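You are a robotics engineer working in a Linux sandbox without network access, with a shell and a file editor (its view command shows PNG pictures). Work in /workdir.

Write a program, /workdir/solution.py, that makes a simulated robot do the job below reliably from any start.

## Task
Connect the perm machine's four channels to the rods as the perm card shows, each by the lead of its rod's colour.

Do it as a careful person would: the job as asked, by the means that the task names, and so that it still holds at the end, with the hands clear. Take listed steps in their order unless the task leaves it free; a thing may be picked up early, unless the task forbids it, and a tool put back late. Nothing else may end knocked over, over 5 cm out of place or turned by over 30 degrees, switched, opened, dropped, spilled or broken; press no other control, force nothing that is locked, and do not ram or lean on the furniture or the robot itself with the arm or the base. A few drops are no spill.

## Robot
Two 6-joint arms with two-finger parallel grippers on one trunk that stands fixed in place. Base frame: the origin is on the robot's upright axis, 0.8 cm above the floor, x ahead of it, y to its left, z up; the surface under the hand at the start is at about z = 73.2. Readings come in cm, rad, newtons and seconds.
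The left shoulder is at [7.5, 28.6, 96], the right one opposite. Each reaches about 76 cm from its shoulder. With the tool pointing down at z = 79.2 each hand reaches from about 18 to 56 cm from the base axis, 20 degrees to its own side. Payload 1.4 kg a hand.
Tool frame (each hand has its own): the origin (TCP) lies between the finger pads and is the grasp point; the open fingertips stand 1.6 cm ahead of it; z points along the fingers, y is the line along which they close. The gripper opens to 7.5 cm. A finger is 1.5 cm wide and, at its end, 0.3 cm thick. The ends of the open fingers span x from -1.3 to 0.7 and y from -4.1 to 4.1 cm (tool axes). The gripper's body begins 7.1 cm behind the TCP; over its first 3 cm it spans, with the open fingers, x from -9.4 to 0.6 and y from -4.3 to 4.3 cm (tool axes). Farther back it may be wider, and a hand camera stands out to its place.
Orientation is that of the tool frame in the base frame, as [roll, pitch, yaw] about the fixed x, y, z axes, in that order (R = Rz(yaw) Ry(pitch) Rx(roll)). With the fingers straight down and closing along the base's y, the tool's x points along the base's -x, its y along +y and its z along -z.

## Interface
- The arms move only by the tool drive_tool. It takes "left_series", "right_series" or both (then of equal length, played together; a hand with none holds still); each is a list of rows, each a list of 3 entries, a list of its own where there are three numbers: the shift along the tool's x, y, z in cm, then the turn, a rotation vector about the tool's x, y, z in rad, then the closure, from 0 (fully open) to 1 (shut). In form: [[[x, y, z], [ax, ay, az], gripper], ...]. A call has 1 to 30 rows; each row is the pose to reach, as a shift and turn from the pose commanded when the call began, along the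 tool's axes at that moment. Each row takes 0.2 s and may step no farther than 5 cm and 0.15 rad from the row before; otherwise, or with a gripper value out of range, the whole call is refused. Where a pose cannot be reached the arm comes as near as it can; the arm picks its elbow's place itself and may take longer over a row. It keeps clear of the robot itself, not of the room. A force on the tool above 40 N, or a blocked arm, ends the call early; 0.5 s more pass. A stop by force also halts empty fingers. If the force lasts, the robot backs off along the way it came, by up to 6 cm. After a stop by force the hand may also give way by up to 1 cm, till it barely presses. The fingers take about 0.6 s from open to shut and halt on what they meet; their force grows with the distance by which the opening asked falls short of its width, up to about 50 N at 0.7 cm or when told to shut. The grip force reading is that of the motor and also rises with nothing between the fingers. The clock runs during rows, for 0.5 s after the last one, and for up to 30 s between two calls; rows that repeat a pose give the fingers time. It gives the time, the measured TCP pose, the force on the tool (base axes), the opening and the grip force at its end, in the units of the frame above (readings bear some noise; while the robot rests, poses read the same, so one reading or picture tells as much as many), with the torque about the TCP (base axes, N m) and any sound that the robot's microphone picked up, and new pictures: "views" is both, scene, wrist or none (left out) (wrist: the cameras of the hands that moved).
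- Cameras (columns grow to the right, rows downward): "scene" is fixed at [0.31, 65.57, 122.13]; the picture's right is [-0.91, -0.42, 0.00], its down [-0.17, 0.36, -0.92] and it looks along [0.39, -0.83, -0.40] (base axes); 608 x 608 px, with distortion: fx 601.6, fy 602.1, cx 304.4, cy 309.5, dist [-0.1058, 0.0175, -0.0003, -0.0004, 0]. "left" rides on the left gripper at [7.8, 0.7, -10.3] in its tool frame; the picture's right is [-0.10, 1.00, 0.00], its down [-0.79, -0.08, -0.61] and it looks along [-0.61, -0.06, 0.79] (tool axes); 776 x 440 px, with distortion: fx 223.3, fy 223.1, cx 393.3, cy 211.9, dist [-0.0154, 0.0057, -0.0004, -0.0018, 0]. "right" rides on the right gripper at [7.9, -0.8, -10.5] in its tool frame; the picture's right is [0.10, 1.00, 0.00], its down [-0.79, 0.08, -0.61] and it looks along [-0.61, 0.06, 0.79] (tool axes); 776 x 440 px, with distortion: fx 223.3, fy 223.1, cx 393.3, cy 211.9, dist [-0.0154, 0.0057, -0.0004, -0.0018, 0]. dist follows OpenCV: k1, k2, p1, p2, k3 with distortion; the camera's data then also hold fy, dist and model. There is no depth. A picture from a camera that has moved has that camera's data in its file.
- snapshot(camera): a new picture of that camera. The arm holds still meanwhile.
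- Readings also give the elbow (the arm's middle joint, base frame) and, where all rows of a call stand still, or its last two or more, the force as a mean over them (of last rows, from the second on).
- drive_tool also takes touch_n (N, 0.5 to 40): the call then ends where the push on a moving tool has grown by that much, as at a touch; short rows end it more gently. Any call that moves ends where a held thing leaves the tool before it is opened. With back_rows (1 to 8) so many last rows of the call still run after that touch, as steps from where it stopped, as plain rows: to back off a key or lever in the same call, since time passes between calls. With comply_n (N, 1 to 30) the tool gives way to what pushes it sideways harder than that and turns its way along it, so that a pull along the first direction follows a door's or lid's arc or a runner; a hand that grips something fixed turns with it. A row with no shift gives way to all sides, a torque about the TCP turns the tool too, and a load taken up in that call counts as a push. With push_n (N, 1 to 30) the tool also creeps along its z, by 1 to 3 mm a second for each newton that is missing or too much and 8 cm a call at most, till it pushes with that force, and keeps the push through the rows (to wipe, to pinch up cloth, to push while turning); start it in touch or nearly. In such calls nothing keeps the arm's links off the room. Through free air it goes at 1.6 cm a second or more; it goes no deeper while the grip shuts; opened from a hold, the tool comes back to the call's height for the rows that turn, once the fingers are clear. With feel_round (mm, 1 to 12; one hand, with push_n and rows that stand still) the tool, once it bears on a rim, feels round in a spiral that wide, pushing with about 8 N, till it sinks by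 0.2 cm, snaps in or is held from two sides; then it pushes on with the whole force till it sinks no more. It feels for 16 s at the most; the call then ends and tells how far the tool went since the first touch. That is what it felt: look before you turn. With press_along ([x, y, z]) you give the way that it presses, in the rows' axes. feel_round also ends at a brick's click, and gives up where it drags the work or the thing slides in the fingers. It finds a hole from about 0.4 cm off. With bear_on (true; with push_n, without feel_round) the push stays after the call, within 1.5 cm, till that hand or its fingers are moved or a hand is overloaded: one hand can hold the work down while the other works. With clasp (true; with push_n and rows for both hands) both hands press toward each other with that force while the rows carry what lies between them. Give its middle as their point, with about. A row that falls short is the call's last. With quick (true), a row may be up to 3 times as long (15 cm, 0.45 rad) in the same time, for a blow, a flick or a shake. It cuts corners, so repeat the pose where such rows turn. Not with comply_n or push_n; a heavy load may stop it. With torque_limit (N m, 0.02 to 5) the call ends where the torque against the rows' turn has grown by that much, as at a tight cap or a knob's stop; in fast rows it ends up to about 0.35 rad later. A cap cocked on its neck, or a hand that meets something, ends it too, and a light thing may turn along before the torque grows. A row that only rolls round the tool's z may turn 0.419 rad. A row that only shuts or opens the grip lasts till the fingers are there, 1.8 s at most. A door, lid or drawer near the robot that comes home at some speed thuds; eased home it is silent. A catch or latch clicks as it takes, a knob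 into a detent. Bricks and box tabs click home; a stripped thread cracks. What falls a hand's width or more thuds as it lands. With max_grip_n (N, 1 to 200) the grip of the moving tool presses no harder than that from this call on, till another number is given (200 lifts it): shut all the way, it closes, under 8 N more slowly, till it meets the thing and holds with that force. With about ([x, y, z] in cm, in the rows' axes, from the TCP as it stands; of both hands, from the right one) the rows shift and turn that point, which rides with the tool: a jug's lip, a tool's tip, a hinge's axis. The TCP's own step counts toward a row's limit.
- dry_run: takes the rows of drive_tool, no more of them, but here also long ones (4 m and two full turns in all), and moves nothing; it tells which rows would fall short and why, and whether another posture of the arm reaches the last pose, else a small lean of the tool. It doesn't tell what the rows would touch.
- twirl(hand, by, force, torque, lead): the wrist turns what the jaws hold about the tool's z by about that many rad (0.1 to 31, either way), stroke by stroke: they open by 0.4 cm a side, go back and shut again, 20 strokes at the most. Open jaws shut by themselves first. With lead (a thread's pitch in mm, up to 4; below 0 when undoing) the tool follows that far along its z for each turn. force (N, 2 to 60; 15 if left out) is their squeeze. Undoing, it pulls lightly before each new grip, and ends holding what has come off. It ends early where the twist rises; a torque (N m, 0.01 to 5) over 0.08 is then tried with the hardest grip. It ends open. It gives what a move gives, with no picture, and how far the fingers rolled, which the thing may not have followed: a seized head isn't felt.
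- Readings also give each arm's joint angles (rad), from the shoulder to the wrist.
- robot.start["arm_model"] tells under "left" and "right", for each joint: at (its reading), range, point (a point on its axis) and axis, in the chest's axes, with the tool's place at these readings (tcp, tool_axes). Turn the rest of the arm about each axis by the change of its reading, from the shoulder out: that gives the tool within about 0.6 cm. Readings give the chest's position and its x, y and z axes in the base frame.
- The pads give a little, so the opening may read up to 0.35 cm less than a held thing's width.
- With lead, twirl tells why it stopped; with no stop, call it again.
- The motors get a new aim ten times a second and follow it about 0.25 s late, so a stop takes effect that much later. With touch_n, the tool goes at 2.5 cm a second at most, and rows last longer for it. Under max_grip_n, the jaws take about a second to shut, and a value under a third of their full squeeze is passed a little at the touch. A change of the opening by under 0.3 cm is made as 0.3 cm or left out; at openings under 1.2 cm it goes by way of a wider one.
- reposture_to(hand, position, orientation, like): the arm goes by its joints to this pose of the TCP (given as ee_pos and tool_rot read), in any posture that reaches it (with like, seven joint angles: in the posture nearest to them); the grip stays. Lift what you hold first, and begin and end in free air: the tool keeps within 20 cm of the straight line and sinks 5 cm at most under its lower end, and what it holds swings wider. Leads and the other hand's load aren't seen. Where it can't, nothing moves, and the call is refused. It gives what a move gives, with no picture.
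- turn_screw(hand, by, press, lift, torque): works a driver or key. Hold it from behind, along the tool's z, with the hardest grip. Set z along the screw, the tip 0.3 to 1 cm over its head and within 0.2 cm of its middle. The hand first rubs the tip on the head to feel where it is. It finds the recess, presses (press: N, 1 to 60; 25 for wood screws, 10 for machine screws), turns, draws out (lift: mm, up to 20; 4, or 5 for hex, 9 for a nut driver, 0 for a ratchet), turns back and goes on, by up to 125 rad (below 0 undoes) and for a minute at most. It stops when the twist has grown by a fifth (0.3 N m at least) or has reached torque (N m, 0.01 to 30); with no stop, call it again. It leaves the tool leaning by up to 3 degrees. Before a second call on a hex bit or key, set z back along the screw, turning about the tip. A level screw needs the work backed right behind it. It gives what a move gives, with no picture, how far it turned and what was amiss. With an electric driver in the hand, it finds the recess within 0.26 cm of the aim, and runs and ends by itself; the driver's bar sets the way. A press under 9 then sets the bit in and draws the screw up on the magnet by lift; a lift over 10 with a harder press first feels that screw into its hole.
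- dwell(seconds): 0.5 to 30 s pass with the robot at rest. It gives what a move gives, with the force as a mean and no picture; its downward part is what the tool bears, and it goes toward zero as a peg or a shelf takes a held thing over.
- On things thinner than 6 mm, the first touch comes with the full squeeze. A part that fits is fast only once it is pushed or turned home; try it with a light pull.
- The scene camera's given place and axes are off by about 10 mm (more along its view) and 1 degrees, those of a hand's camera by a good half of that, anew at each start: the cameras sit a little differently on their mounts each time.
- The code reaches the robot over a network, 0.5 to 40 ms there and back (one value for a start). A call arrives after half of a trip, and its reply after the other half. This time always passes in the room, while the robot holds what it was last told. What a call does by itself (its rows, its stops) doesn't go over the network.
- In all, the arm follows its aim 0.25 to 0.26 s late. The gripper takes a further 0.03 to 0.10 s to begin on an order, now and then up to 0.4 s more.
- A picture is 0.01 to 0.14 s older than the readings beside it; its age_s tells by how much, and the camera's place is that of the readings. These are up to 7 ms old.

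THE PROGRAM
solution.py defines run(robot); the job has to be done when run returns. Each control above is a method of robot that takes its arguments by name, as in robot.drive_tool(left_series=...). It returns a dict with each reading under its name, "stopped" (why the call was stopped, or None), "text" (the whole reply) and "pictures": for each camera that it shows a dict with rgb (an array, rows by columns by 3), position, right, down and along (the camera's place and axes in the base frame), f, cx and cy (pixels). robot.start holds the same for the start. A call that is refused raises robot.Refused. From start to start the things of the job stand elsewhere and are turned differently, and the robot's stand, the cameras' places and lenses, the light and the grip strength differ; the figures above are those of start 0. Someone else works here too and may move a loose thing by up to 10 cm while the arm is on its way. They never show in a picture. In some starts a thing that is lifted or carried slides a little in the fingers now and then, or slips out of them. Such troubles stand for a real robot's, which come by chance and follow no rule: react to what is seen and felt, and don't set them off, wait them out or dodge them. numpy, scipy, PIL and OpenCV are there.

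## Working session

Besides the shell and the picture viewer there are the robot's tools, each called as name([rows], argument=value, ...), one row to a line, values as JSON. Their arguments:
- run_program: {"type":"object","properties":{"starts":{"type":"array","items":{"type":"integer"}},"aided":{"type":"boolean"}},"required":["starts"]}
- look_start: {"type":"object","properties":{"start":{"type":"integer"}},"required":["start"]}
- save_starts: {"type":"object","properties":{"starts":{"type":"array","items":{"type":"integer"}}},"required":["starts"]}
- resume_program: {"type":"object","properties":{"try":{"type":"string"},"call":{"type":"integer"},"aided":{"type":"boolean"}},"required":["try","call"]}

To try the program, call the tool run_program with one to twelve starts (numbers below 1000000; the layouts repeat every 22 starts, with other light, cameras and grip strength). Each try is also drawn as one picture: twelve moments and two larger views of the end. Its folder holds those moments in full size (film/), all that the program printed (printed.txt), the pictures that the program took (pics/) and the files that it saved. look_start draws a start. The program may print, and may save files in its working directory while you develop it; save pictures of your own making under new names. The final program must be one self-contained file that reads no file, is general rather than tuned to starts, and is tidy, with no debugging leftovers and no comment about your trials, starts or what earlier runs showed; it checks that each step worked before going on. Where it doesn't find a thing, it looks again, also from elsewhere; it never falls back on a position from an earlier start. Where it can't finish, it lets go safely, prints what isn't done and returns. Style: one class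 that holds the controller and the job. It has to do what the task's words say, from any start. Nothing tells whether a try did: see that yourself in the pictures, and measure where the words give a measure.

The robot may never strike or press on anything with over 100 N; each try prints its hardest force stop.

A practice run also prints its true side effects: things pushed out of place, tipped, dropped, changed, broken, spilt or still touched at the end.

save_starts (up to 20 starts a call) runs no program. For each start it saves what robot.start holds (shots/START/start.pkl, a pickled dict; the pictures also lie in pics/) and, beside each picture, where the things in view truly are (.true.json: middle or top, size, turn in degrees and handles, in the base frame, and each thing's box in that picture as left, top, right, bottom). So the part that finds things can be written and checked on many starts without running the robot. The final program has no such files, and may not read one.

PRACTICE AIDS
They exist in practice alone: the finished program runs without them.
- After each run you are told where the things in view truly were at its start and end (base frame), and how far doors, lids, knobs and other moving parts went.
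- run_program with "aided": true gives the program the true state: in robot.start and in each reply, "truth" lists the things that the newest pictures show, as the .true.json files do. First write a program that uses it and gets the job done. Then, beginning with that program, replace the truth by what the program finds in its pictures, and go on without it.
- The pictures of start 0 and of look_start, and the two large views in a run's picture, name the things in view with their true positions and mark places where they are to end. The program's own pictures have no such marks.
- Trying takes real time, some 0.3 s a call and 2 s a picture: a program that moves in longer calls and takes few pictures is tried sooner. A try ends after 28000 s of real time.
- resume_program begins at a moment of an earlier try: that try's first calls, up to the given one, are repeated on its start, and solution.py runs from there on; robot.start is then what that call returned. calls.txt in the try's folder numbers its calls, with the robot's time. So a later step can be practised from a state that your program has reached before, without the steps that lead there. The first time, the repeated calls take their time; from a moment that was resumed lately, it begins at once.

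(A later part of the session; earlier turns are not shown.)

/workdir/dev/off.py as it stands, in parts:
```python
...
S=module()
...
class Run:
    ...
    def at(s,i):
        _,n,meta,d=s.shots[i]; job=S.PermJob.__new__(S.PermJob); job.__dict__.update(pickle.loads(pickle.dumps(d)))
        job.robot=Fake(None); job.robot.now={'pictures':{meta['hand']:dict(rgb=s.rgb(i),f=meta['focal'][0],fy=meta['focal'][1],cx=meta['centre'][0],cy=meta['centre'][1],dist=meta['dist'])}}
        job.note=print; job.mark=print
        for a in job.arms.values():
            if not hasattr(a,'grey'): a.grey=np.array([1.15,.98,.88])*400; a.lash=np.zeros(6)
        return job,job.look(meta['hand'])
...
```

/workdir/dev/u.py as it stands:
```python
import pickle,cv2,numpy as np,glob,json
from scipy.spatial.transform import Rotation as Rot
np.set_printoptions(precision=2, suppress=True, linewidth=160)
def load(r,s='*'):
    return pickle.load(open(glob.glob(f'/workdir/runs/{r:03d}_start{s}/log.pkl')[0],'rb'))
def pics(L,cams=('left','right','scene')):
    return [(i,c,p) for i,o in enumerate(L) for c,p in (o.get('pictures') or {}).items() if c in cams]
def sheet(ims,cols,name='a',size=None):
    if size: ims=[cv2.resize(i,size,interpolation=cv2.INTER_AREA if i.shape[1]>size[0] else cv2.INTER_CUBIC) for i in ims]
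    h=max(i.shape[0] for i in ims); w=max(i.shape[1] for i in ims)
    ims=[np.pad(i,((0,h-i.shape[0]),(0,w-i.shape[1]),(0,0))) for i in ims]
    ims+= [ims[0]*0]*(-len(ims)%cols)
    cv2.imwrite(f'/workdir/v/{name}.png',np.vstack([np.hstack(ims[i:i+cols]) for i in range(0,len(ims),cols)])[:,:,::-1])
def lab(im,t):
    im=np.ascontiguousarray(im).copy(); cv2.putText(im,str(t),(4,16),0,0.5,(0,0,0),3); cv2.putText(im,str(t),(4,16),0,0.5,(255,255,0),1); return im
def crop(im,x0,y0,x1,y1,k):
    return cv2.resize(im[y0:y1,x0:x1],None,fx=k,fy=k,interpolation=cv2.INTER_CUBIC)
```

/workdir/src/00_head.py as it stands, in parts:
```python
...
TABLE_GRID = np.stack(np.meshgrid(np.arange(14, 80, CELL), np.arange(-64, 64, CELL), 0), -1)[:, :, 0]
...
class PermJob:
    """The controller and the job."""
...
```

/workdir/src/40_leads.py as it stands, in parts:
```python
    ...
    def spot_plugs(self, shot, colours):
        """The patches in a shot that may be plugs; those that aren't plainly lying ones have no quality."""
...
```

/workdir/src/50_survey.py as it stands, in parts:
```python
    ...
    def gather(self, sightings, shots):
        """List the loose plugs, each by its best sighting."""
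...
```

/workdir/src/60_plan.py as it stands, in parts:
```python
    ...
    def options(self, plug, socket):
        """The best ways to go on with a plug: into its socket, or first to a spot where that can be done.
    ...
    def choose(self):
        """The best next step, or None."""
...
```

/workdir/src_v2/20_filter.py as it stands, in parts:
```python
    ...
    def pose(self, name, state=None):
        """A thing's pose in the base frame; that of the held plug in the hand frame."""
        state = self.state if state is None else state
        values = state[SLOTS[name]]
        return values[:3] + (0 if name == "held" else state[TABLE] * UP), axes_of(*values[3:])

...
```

```bash
cd /workdir/dev; sed -i 's/c.key/(c.plug.colour,c.hand,c.way,c.spot and c.spot[0][:2])/' t14.py; python t14.py | cut -c1-240; cat > t20.py <<'E'
from off import *
r=Run(12,13)
for idx in ([161,162,163,164,165],[167,168,169,170,171],[173,174,176,177]):
    shots=[r.at(i)[1] for i in idx]; job=r.at(idx[-1])[0]; t=time.time()
    sg=[p for s in shots for p in job.spot_plugs(s,['yellow'])]
    print([(p.pose[0].round(1),round(p.quality*100,1)) for p in sg])
    job.gather(sg,shots); print([(p.pose[0],p.quality) for p in job.loose],time.time()-t)
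    job.cords=np.full(S.TABLE_GRID.shape[:2],5,np.float32); job.attempts=[]
    c=job.choose(); print(c and (c.hand,c.way,c.cost,c.spot))
r=Run(12,21)
m=[e for e in r.log if e[0]=='mark']
job=S.PermJob.__new__(S.PermJob); job.__dict__.update([e for e in m if e[1]>41][0][2]); job.note=print; job.attempts=[]
c=job.choose(); print(c.plug.pose[0],c.hand,c.way,c.cost,c.spot)
print([(s.way,round(s.cost,1)) for s in job.options(c.plug,c.socket)])
E
python t20.py; grep -i "yellow plug" ../runs/012_start13/*.txt | head
```

```text
0 [47.  2.] [ 48. -23.] r28,5:Rd3.9 r35,-41:Rd3.4 b31,20:Rd10.7 b37,-27:Rr4.5 y39,1:Rd2.4 y52,-43:Rr-3.9 g38,14:Rd9.0 g43,-32:Rd8.1 ('yellow', 'right', (0, False, 0, 0), array([ 42.  , -48.13])) 0.5 33332222
1 [47.  7.] [ 50. -18.] r25,22:Rd4.1 r32,-24:Rr4.9 b30,18:Rd7.3 b37,-28:Rd6.3 y37,6:Rd2.1 y53,-37:Rr-3.9 g34,24:Rd6.5 g45,-21:Rd5.6 ('yellow', 'right', (0, False, 0, 0), array([ 44.  , -41.43])) 0.6 33333222
2 [56.  1.] [ 53. -23.] r40,7:Rd10.7 r35,-39:Rd9.7 b53,23:Ld5.7 b40,-21:Rr8.5 y46,21:Rd6.8 y46,-24:Rr10.9 g47,14:Rd3.1 g47,-32:Rd4.6 ('green', 'right', (45, False, 0, 0), None) 0.5 33332222
3 [50.  8.] [ 50. -15.] r34,18:Rd7.5 r33,-28:Ld9.2 b30,33:Lr8.2 b36,-13:Rr5.9 y35,24:Rd8.5 y39,-22:Rr10.8 g42,25:Lr4.6 g46,-21:Rr4.8 ('green', 'left', (0, False, 0, 0), array([40. , 22.6])) 0.7 13333322
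4 unit missing
5 [50. 15.] [ 48. -10.] r32,18:Rd3.9 r40,-28:Rd5.3 b40,34:Ld10.7 b36,-13:Ld7.4 y41,18:Rd3.4 y45,-28:Rd12.4 g44,33:Lr12.6 g46,-13:Rr6.5 ('yellow', 'right', (45, False, 0, 0), None) 0.5 11333332
6 [48. 10.] [ 51. -15.] r32,6:Rd8.2 r44,-37:Rd10.1 b32,31:Lr10.5 b40,-15:Rr6.8 y36,20:Rd7.5 y44,-25:Rr12.6 g46,25:Lr-3.2 g47,-21:Rr9.2 ('green', 'left', (35, True, 0, 0), array([38.  , 25.27])) 0.6 33333222
7 [48.  2.] [ 49. -23.] r31,7:Rd8.1 r31,-39:Rd7.4 b39,21:Rd6.4 b36,-25:Rr12.5 y50,20:Lr-3.7 y40,-25:Rr12.2 g43,25:Lr7.2 g45,-21:Rr5.8 ('yellow', 'left', (35, True, 0, 0), array([36. , 25.7])) 0.6 33332222
8 unit missing
9 [52.  4.] [ 50. -19.] r37,12:Rd6.7 r36,-34:Rd4.3 b33,21:Rd5.4 b34,-25:Rr10.4 y38,26:Rd3.8 y40,-20:Rr11.8 g42,22:Rd3.6 g46,-24:Rr4.4 ('green', 'right', (45, False, 0, 0), None) 0.4 33333222
10 [52. -1.] [ 52. -23.] r35,4:Rd11.6 r40,-42:Rd4.2 b44,20:Rd5.5 b48,-26:Rd8.2 y44,12:Rd4.0 y38,-33:Rr13.2 g47,22:Lr7.9 g46,-24:Rr9.2 ('yellow', 'right', (45, False, 0, 0), None) 0.4 33332222
11 [52. 11.] [ 54. -12.] r34,31:Rd10.6 r33,-16:Ld6.7 b43,27:Ld7.1 b38,-20:Rr10.6 y44,14:Rd2.9 y54,-32:Rr-3.9 g44,34:Ld6.6 g51,-12:Rr8.8 ('yellow', 'right', (0, False, 0, 0), array([ 45. , -38.8])) 0.5 11333322
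12 [47. -1.] [ 46. -27.] r31,13:Rd6.4 r27,-34:Rr7.2 b34,21:Rd3.1 b30,-25:Rr5.3 y38,14:Rd2.2 y37,-33:Rd10.7 g41,11:Rd1.8 g40,-35:Rd2.4 ('green', 'right', (45, False, 0, 0), None) 0.5 33332222
13 [56. -6.] [ 53. -30.] r40,10:Rd3.2 r34,-36:Rd3.1 b47,11:Rd7.2 b40,-35:Rr5.3 y49,-6:Rd2.2 y57,-52:Rr-2.8 g52,6:Lr8.2 g46,-40:Rd7.5 ('yellow', 'right', (0, False, 20, 0), array([ 38.66, -55.87])) 0.6 33322222
14 [52.  4.] [ 55. -19.] r31,10:Rd3.6 r35,-37:Rd2.2 b39,22:Rd10.4 b40,-25:Rr5.6 y40,8:Rd2.8 y52,-37:Rd8.3 g44,22:Lr8.3 g44,-24:Rd5.4 ('red', 'right', (45, False, 0, 0), None) 0.7 33332222
15 [49. -3.] [ 48. -26.] r33,11:Rd10.7 r31,-35:Rd6.8 b41,16:Rd3.3 b36,-29:Rd6.5 y42,9:Rd7.4 y38,-36:Rd10.7 g34,25:Rd3.6 g43,-21:Rr4.5 ('blue', 'right', (45, False, 0, 0), None) 0.5 33332222
16 [49. -5.] [ 46. -30.] r31,-3:Rd5.0 r31,-49:Rd5.7 b33,19:Rd9.9 b27,-27:Rr6.9 y40,-0:Rd4.5 y45,-47:Rr-3.8 g44,13:Lr8.9 g39,-33:Rr7.3 ('yellow', 'right', (0, False, 0, 0), array([ 36.  , -47.19])) 0.6 33332222
17 [54.  4.] [ 54. -22.] r36,6:Rd7.8 r41,-41:Rd7.3 b40,28:Lr9.5 b41,-19:Rr4.5 y45,15:Rd2.7 y43,-32:Rd9.1 g49,16:Rd6.4 g49,-30:Rr6.7 ('yellow', 'right', (45, False, 0, 0), None) 0.5 13332222
18 [48. 14.] [ 47. -10.] r32,19:Rd6.6 r29,-28:Ld3.5 b37,34:Ld10.7 b34,-13:Ld3.7 y39,17:Ld1.8 y46,-25:Rr8.0 g42,24:Lr8.9 g42,-22:Ld8.9 ('yellow', 'left', (45, False, 0, 0), None) 0.4 11333332
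19 unit missing
20 [46.  2.] [ 48. -23.] r28,1:Rd7.5 r34,-45:Rd5.3 b40,22:Rd14.8 b34,-24:Rr3.2 y36,8:Rd5.2 y37,-38:Rd6.2 g41,6:Lr9.4 g48,-40:Rr8.5 ('blue', 'right', (0, False, 0, 0), array([ 38. , -26.6])) 1.1 33332222
21 unit missing
[(array([ 49.9, -15.1,  74.5]), 0.0), (array([ 50.1, -15.1,  74.5]), 0.0), (array([ 49.9, -15. ,  74.5]), 0.0), (array([ 49.8, -15.1,  74.5]), 0.0), (array([ 50.1, -14.6,  74.4]), np.float64(1.0))]
NOTE raised yellow [ 49.57 -15.22  74.96] [-6.47 28.4   0.  ] 1.0 5
[(array([ 49.57, -15.22,  74.96]), np.float64(0.01))] 1.3713443279266357
('right', (35, False, 20, 0), np.float64(4.367097040520052), (array([ 45.47, -18.41,  74.46]), array([[ 0.94,  0.34,  0.  ],
       [-0.34,  0.94,  0.  ],
       [ 0.  ,  0.  ,  1.  ]])))
[(array([ 50.1, -14.9,  74.5]), 0.0), (array([ 50. , -15.2,  74.5]), 0.0), (array([ 49.9, -14.9,  74.5]), 0.0), (array([ 49.8, -15.2,  74.5]), 0.0), (array([ 50.1, -14.6,  74.4]), np.float64(1.8))]
NOTE raised yellow [ 49.44 -15.2   75.14] [-6.11 27.74 -0.  ] 0.9375 5
[(array([ 49.44, -15.2 ,  75.14]), np.float64(0.009375))] 1.2303502559661865
('right', (35, False, 20, 0), np.float64(4.633737187233904), (array([ 45.47, -18.42,  74.46]), array([[ 0.94,  0.34,  0.  ],
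       [-0.34,  0.94,  0.  ],
       [ 0.  ,  0.  ,  1.  ]])))
[(array([ 50. , -15.7,  74.4]), 0.0), (array([ 49.9, -16.5,  74.4]), np.float64(1.0)), (array([ 50.2, -15.1,  74.4]), 0.0), (array([ 50. , -15.2,  74.4]), 0.0)]
NOTE raised yellow [ 49.44 -15.32  75.08] [-4.86 28.48  0.  ] 1.0 4
[(array([ 49.44, -15.32,  75.08]), np.float64(0.01))] 1.204331874847412
('right', (35, False, 20, -30), np.float64(5.142182423715503), (array([ 45.52, -18.52,  74.45]), array([[ 0.94,  0.34,  0.  ],
       [-0.34,  0.94,  0.  ],
       [ 0.  ,  0.  ,  1.  ]])))
[69.43 30.41 74.63] left (35, False, -20, -30) -0.888337055535008 (array([52.81, 38.93, 74.69]), array([[ 0.5 , -0.87,  0.  ],
       [ 0.87,  0.5 ,  0.  ],
       [ 0.  ,  0.  ,  1.  ]]))
[((35, False, -20, -30), np.float64(-0.9))]
```

run_program(starts=[21,13,8,1])

```text
start 21: the program ran to its end; ended at 1730 s after 758 calls; force stops 1, the hardest at 40 N; side effects: none; picture: runs/013_start21/film.png
truly, at the start (base frame, cm): red lead middle [45.5, 16.1, 75.2]; red plug middle [47.9, 39.2, 75.6], turned 174.0 degrees; red plug middle [42.5, -7.0, 75.6], turned 171.0 degrees; blue lead middle [45.6, 2.9, 75.2]; blue plug middle [45.4, 25.5, 75.6], turned -164.0 degrees; blue plug middle [43.1, -20.2, 75.6], turned 177.0 degrees; yellow lead middle [49.2, 5.6, 75.2]; yellow plug middle [50.1, 28.9, 75.6], turned 177.0 degrees; yellow plug middle [48.1, -17.7, 75.6], turned 177.0 degrees; green lead middle [61.5, 11.2, 75.2]; green plug middle [69.0, 33.2, 75.7], turned 161.0 degrees; green plug middle [53.8, -10.8, 75.6], turned 162.0 degrees
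truly, at the end (base frame, cm): red lead middle [47.3, 0.6, 77.0]; red plug middle [50.6, 9.4, 79.4], turned 133.0 degrees; red plug middle [58.5, -4.4, 79.1], turned -97.0 degrees; blue lead middle [41.1, 1.6, 77.1]; blue plug middle [40.6, 19.8, 79.4], turned 134.0 degrees; blue plug middle [58.0, -9.3, 79.1], turned -94.0 degrees; yellow lead middle [43.4, -2.1, 77.0]; yellow plug middle [47.3, 12.9, 79.4], turned 133.0 degrees; yellow plug middle [57.5, -14.0, 79.1], turned -96.0 degrees; green lead middle [48.4, 15.0, 75.5]; green plug middle [36.7, 28.4, 70.5], turned 157.0 degrees; green plug middle [59.0, 0.3, 79.1], turned -94.0 degrees; perm machine middle [50.9, 19.6, 80.9], turned -46.0 degrees
The green lead: the plug didn't get to its place.
The blue lead: the fingers didn't shut on the plug alone.
The blue lead: the fingers didn't shut on the plug alone.
The blue lead: the hand was stopped on its way.
The green lead: the plug can't be taken as it lies.
The green lead: the fingers didn't shut on the plug alone.
The yellow lead: the fingers didn't shut on the plug alone.
The green lead: the plug can't be taken as it lies.
Not done: the green lead isn't plugged into the machine.
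seated 7 steps 21 sssssss [1.31 1.29 1.29 1.24 1.35 1.22 1.25]

start 13: the program ran to its end; ended at 2898 s after 1111 calls; force stops 5, the hardest at 69 N; side effects: none; picture: runs/013_start13/film.png
truly, at the start (base frame, cm): red lead middle [37.3, -12.5, 75.0]; red plug middle [40.5, 10.5, 75.4], turned 172.0 degrees; red plug middle [33.8, -35.6, 75.4], turned 172.0 degrees; blue lead middle [43.4, -12.0, 75.0]; blue plug middle [46.8, 11.0, 75.4], turned 171.0 degrees; blue plug middle [39.8, -35.0, 75.4], turned 171.0 degrees; yellow lead middle [52.9, -29.3, 75.0]; yellow plug middle [49.1, -6.4, 75.4], turned -170.0 degrees; yellow plug middle [56.6, -52.3, 75.4], turned -170.0 degrees; green lead middle [49.3, -17.3, 75.0]; green plug middle [52.4, 5.8, 75.4], turned 172.0 degrees; green plug middle [45.9, -40.3, 75.4], turned 172.0 degrees; perm rod holder middle [59.2, -30.9, 78.2], turned -101.0 degrees; perm machine middle [62.0, -6.4, 80.6], turned -94.0 degrees
truly, at the end (base frame, cm): red lead middle [37.0, -14.5, 71.6]; red plug middle [55.0, -17.4, 78.9], turned 118.0 degrees; red plug middle [29.5, -14.3, 53.5], turned 149.0 degrees; blue lead middle [36.7, -9.7, 72.5]; blue plug middle [48.0, -4.8, 78.9], turned 118.0 degrees; blue plug middle [32.9, -10.3, 55.1], turned -115.0 degrees; yellow lead middle [38.7, -22.4, 75.3]; yellow plug middle [36.6, -6.8, 76.2], turned 55.0 degrees; yellow plug middle [33.8, -34.9, 75.7], turned -131.0 degrees; green lead middle [36.5, -11.2, 72.3]; green plug middle [32.9, -8.5, 54.1], turned -6.0 degrees; green plug middle [50.5, -8.9, 78.9], turned -107.0 degrees; perm rod holder middle [51.6, -28.3, 78.2], turned 180.0 degrees
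The yellow lead: the fingers didn't shut on the plug alone.
The yellow lead: the plug doesn't line up with its socket.
The green lead: the plug can't be taken as it lies.
The yellow lead: the fingers didn't shut on the plug alone.
The yellow lead: the machine doesn't show.
The green lead: the fingers didn't shut on the plug alone.
The green lead: the plug didn't get to its place.
The green lead: the plug doesn't show between the fingers.
The green lead: the fingers didn't shut on the plug alone.
The yellow lead: the plug isn't where it was.
The green lead: the fingers didn't shut on the plug alone.
The green lead: the fingers didn't shut on the plug alone.
The green lead: the hand didn't get over the plug.
The green lead: the holder doesn't show.
The green lead: the fingers didn't shut on the plug alone.
The yellow lead: the plug doesn't line up with its socket.
The green lead: the plug can't be taken as it lies.
The green lead: the plug isn't where it was.
The yellow lead: the holder doesn't show.
The yellow lead: the plug doesn't line up with its socket.
The green lead: the holder doesn't show.
The yellow lead: the holder doesn't show.
The yellow lead: the fingers didn't shut on the plug alone.
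Not done: the blue lead isn't plugged into the holder.
Not done: the green lead isn't plugged into the holder.
Not done: the yellow lead isn't plugged into the machine.
Not done: the yellow lead isn't plugged into the holder.
Not done: the red lead isn't plugged into the holder.
seated 3 steps 30 ssthuds [1.19 1.29 1.36]

start 8: the program ran to its end; ended at 720 s after 385 calls; force stops 0; side effects: none; picture: runs/013_start8/film.png
truly, at the start (base frame, cm): red lead middle [35.3, 12.7, 73.3]; red plug middle [32.3, 35.8, 73.8], turned -173.0 degrees; red plug middle [38.1, -10.4, 73.8], turned -173.0 degrees; blue lead middle [45.2, 19.3, 73.6]; blue plug middle [45.7, 42.4, 73.8], turned 180.0 degrees; blue plug middle [44.6, -3.8, 73.8], turned 175.0 degrees; yellow lead middle [45.1, 8.6, 73.5]; yellow plug middle [44.0, 31.5, 73.8], turned -171.0 degrees; yellow plug middle [46.5, -14.4, 73.8], turned -179.0 degrees; green lead middle [45.3, 15.5, 73.5]; green plug middle [41.3, 38.4, 73.8], turned -174.0 degrees; green plug middle [49.5, -7.3, 73.8], turned -169.0 degrees; perm machine middle [58.5, 22.8, 78.9], turned -77.0 degrees
truly, at the end (base frame, cm): red lead middle [42.5, 6.6, 74.9]; red plug middle [53.4, 15.6, 77.3], turned 97.0 degrees; red plug middle [55.4, -1.3, 77.2], turned -83.0 degrees; blue lead middle [46.8, 11.1, 75.4]; blue plug middle [51.6, 29.8, 77.2], turned 98.0 degrees; blue plug middle [56.0, -6.0, 77.3], turned -84.0 degrees; yellow lead middle [46.1, 3.6, 75.0]; yellow plug middle [52.7, 20.3, 77.3], turned 97.0 degrees; yellow plug middle [56.6, -10.8, 77.3], turned -83.0 degrees; green lead middle [45.4, 10.8, 75.2]; green plug middle [52.3, 25.1, 77.3], turned 97.0 degrees; green plug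 middle [54.8, 3.5, 77.3], turned -82.0 degrees
Done: the four channels are connected to the rods as the card shows.
seated 8 steps 10 ssssssss [1.3  1.2  1.25 1.29 1.24 1.26 1.29 1.27]

start 1: the program ran to its end; ended at 667 s after 358 calls; force stops 0; side effects: none; picture: runs/013_start1/film.png
truly, at the start (base frame, cm): red lead middle [28.6, -1.0, 74.4]; red plug middle [24.9, 22.0, 74.8], turned -171.0 degrees; red plug middle [32.2, -24.1, 74.8], turned -171.0 degrees; blue lead middle [34.0, -4.5, 74.4]; blue plug middle [30.3, 18.5, 74.8], turned -171.0 degrees; blue plug middle [37.4, -27.5, 74.8], turned -171.0 degrees; yellow lead middle [44.7, -15.7, 74.5]; yellow plug middle [36.9, 6.0, 74.8], turned -155.0 degrees; yellow plug middle [53.1, -37.1, 74.8], turned -160.0 degrees; green lead middle [39.3, 1.2, 74.4]; green plug middle [33.6, 23.6, 74.8], turned -160.0 degrees; green plug middle [45.0, -21.3, 75.0], turned -161.0 degrees; perm machine middle [52.9, 7.7, 79.9], turned -83.0 degrees; perm rod holder middle [56.0, -17.1, 77.4], turned -83.0 degrees
truly, at the end (base frame, cm): red lead middle [36.0, -7.2, 75.9]; red plug middle [46.7, -0.3, 78.3], turned 97.0 degrees; red plug middle [48.6, -15.7, 78.3], turned -83.0 degrees; blue lead middle [39.4, -4.2, 76.3]; blue plug middle [44.9, 14.0, 78.3], turned 98.0 degrees; blue plug middle [49.2, -20.4, 78.3], turned -83.0 degrees; yellow lead middle [38.7, -11.9, 76.0]; yellow plug middle [46.1, 4.5, 78.3], turned 97.0 degrees; yellow plug middle [49.8, -25.2, 78.3], turned -83.0 degrees; green lead middle [36.1, -3.5, 75.7]; green plug middle [45.5, 9.2, 78.3], turned 97.0 degrees; green plug middle [48.0, -10.9, 78.3], turned -83.0 degrees
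Done: the four channels are connected to the rods as the card shows.
seated 8 steps 10 ssssssss [1.3  1.26 1.3  1.29 1.3  1.27 1.33 1.27]
```

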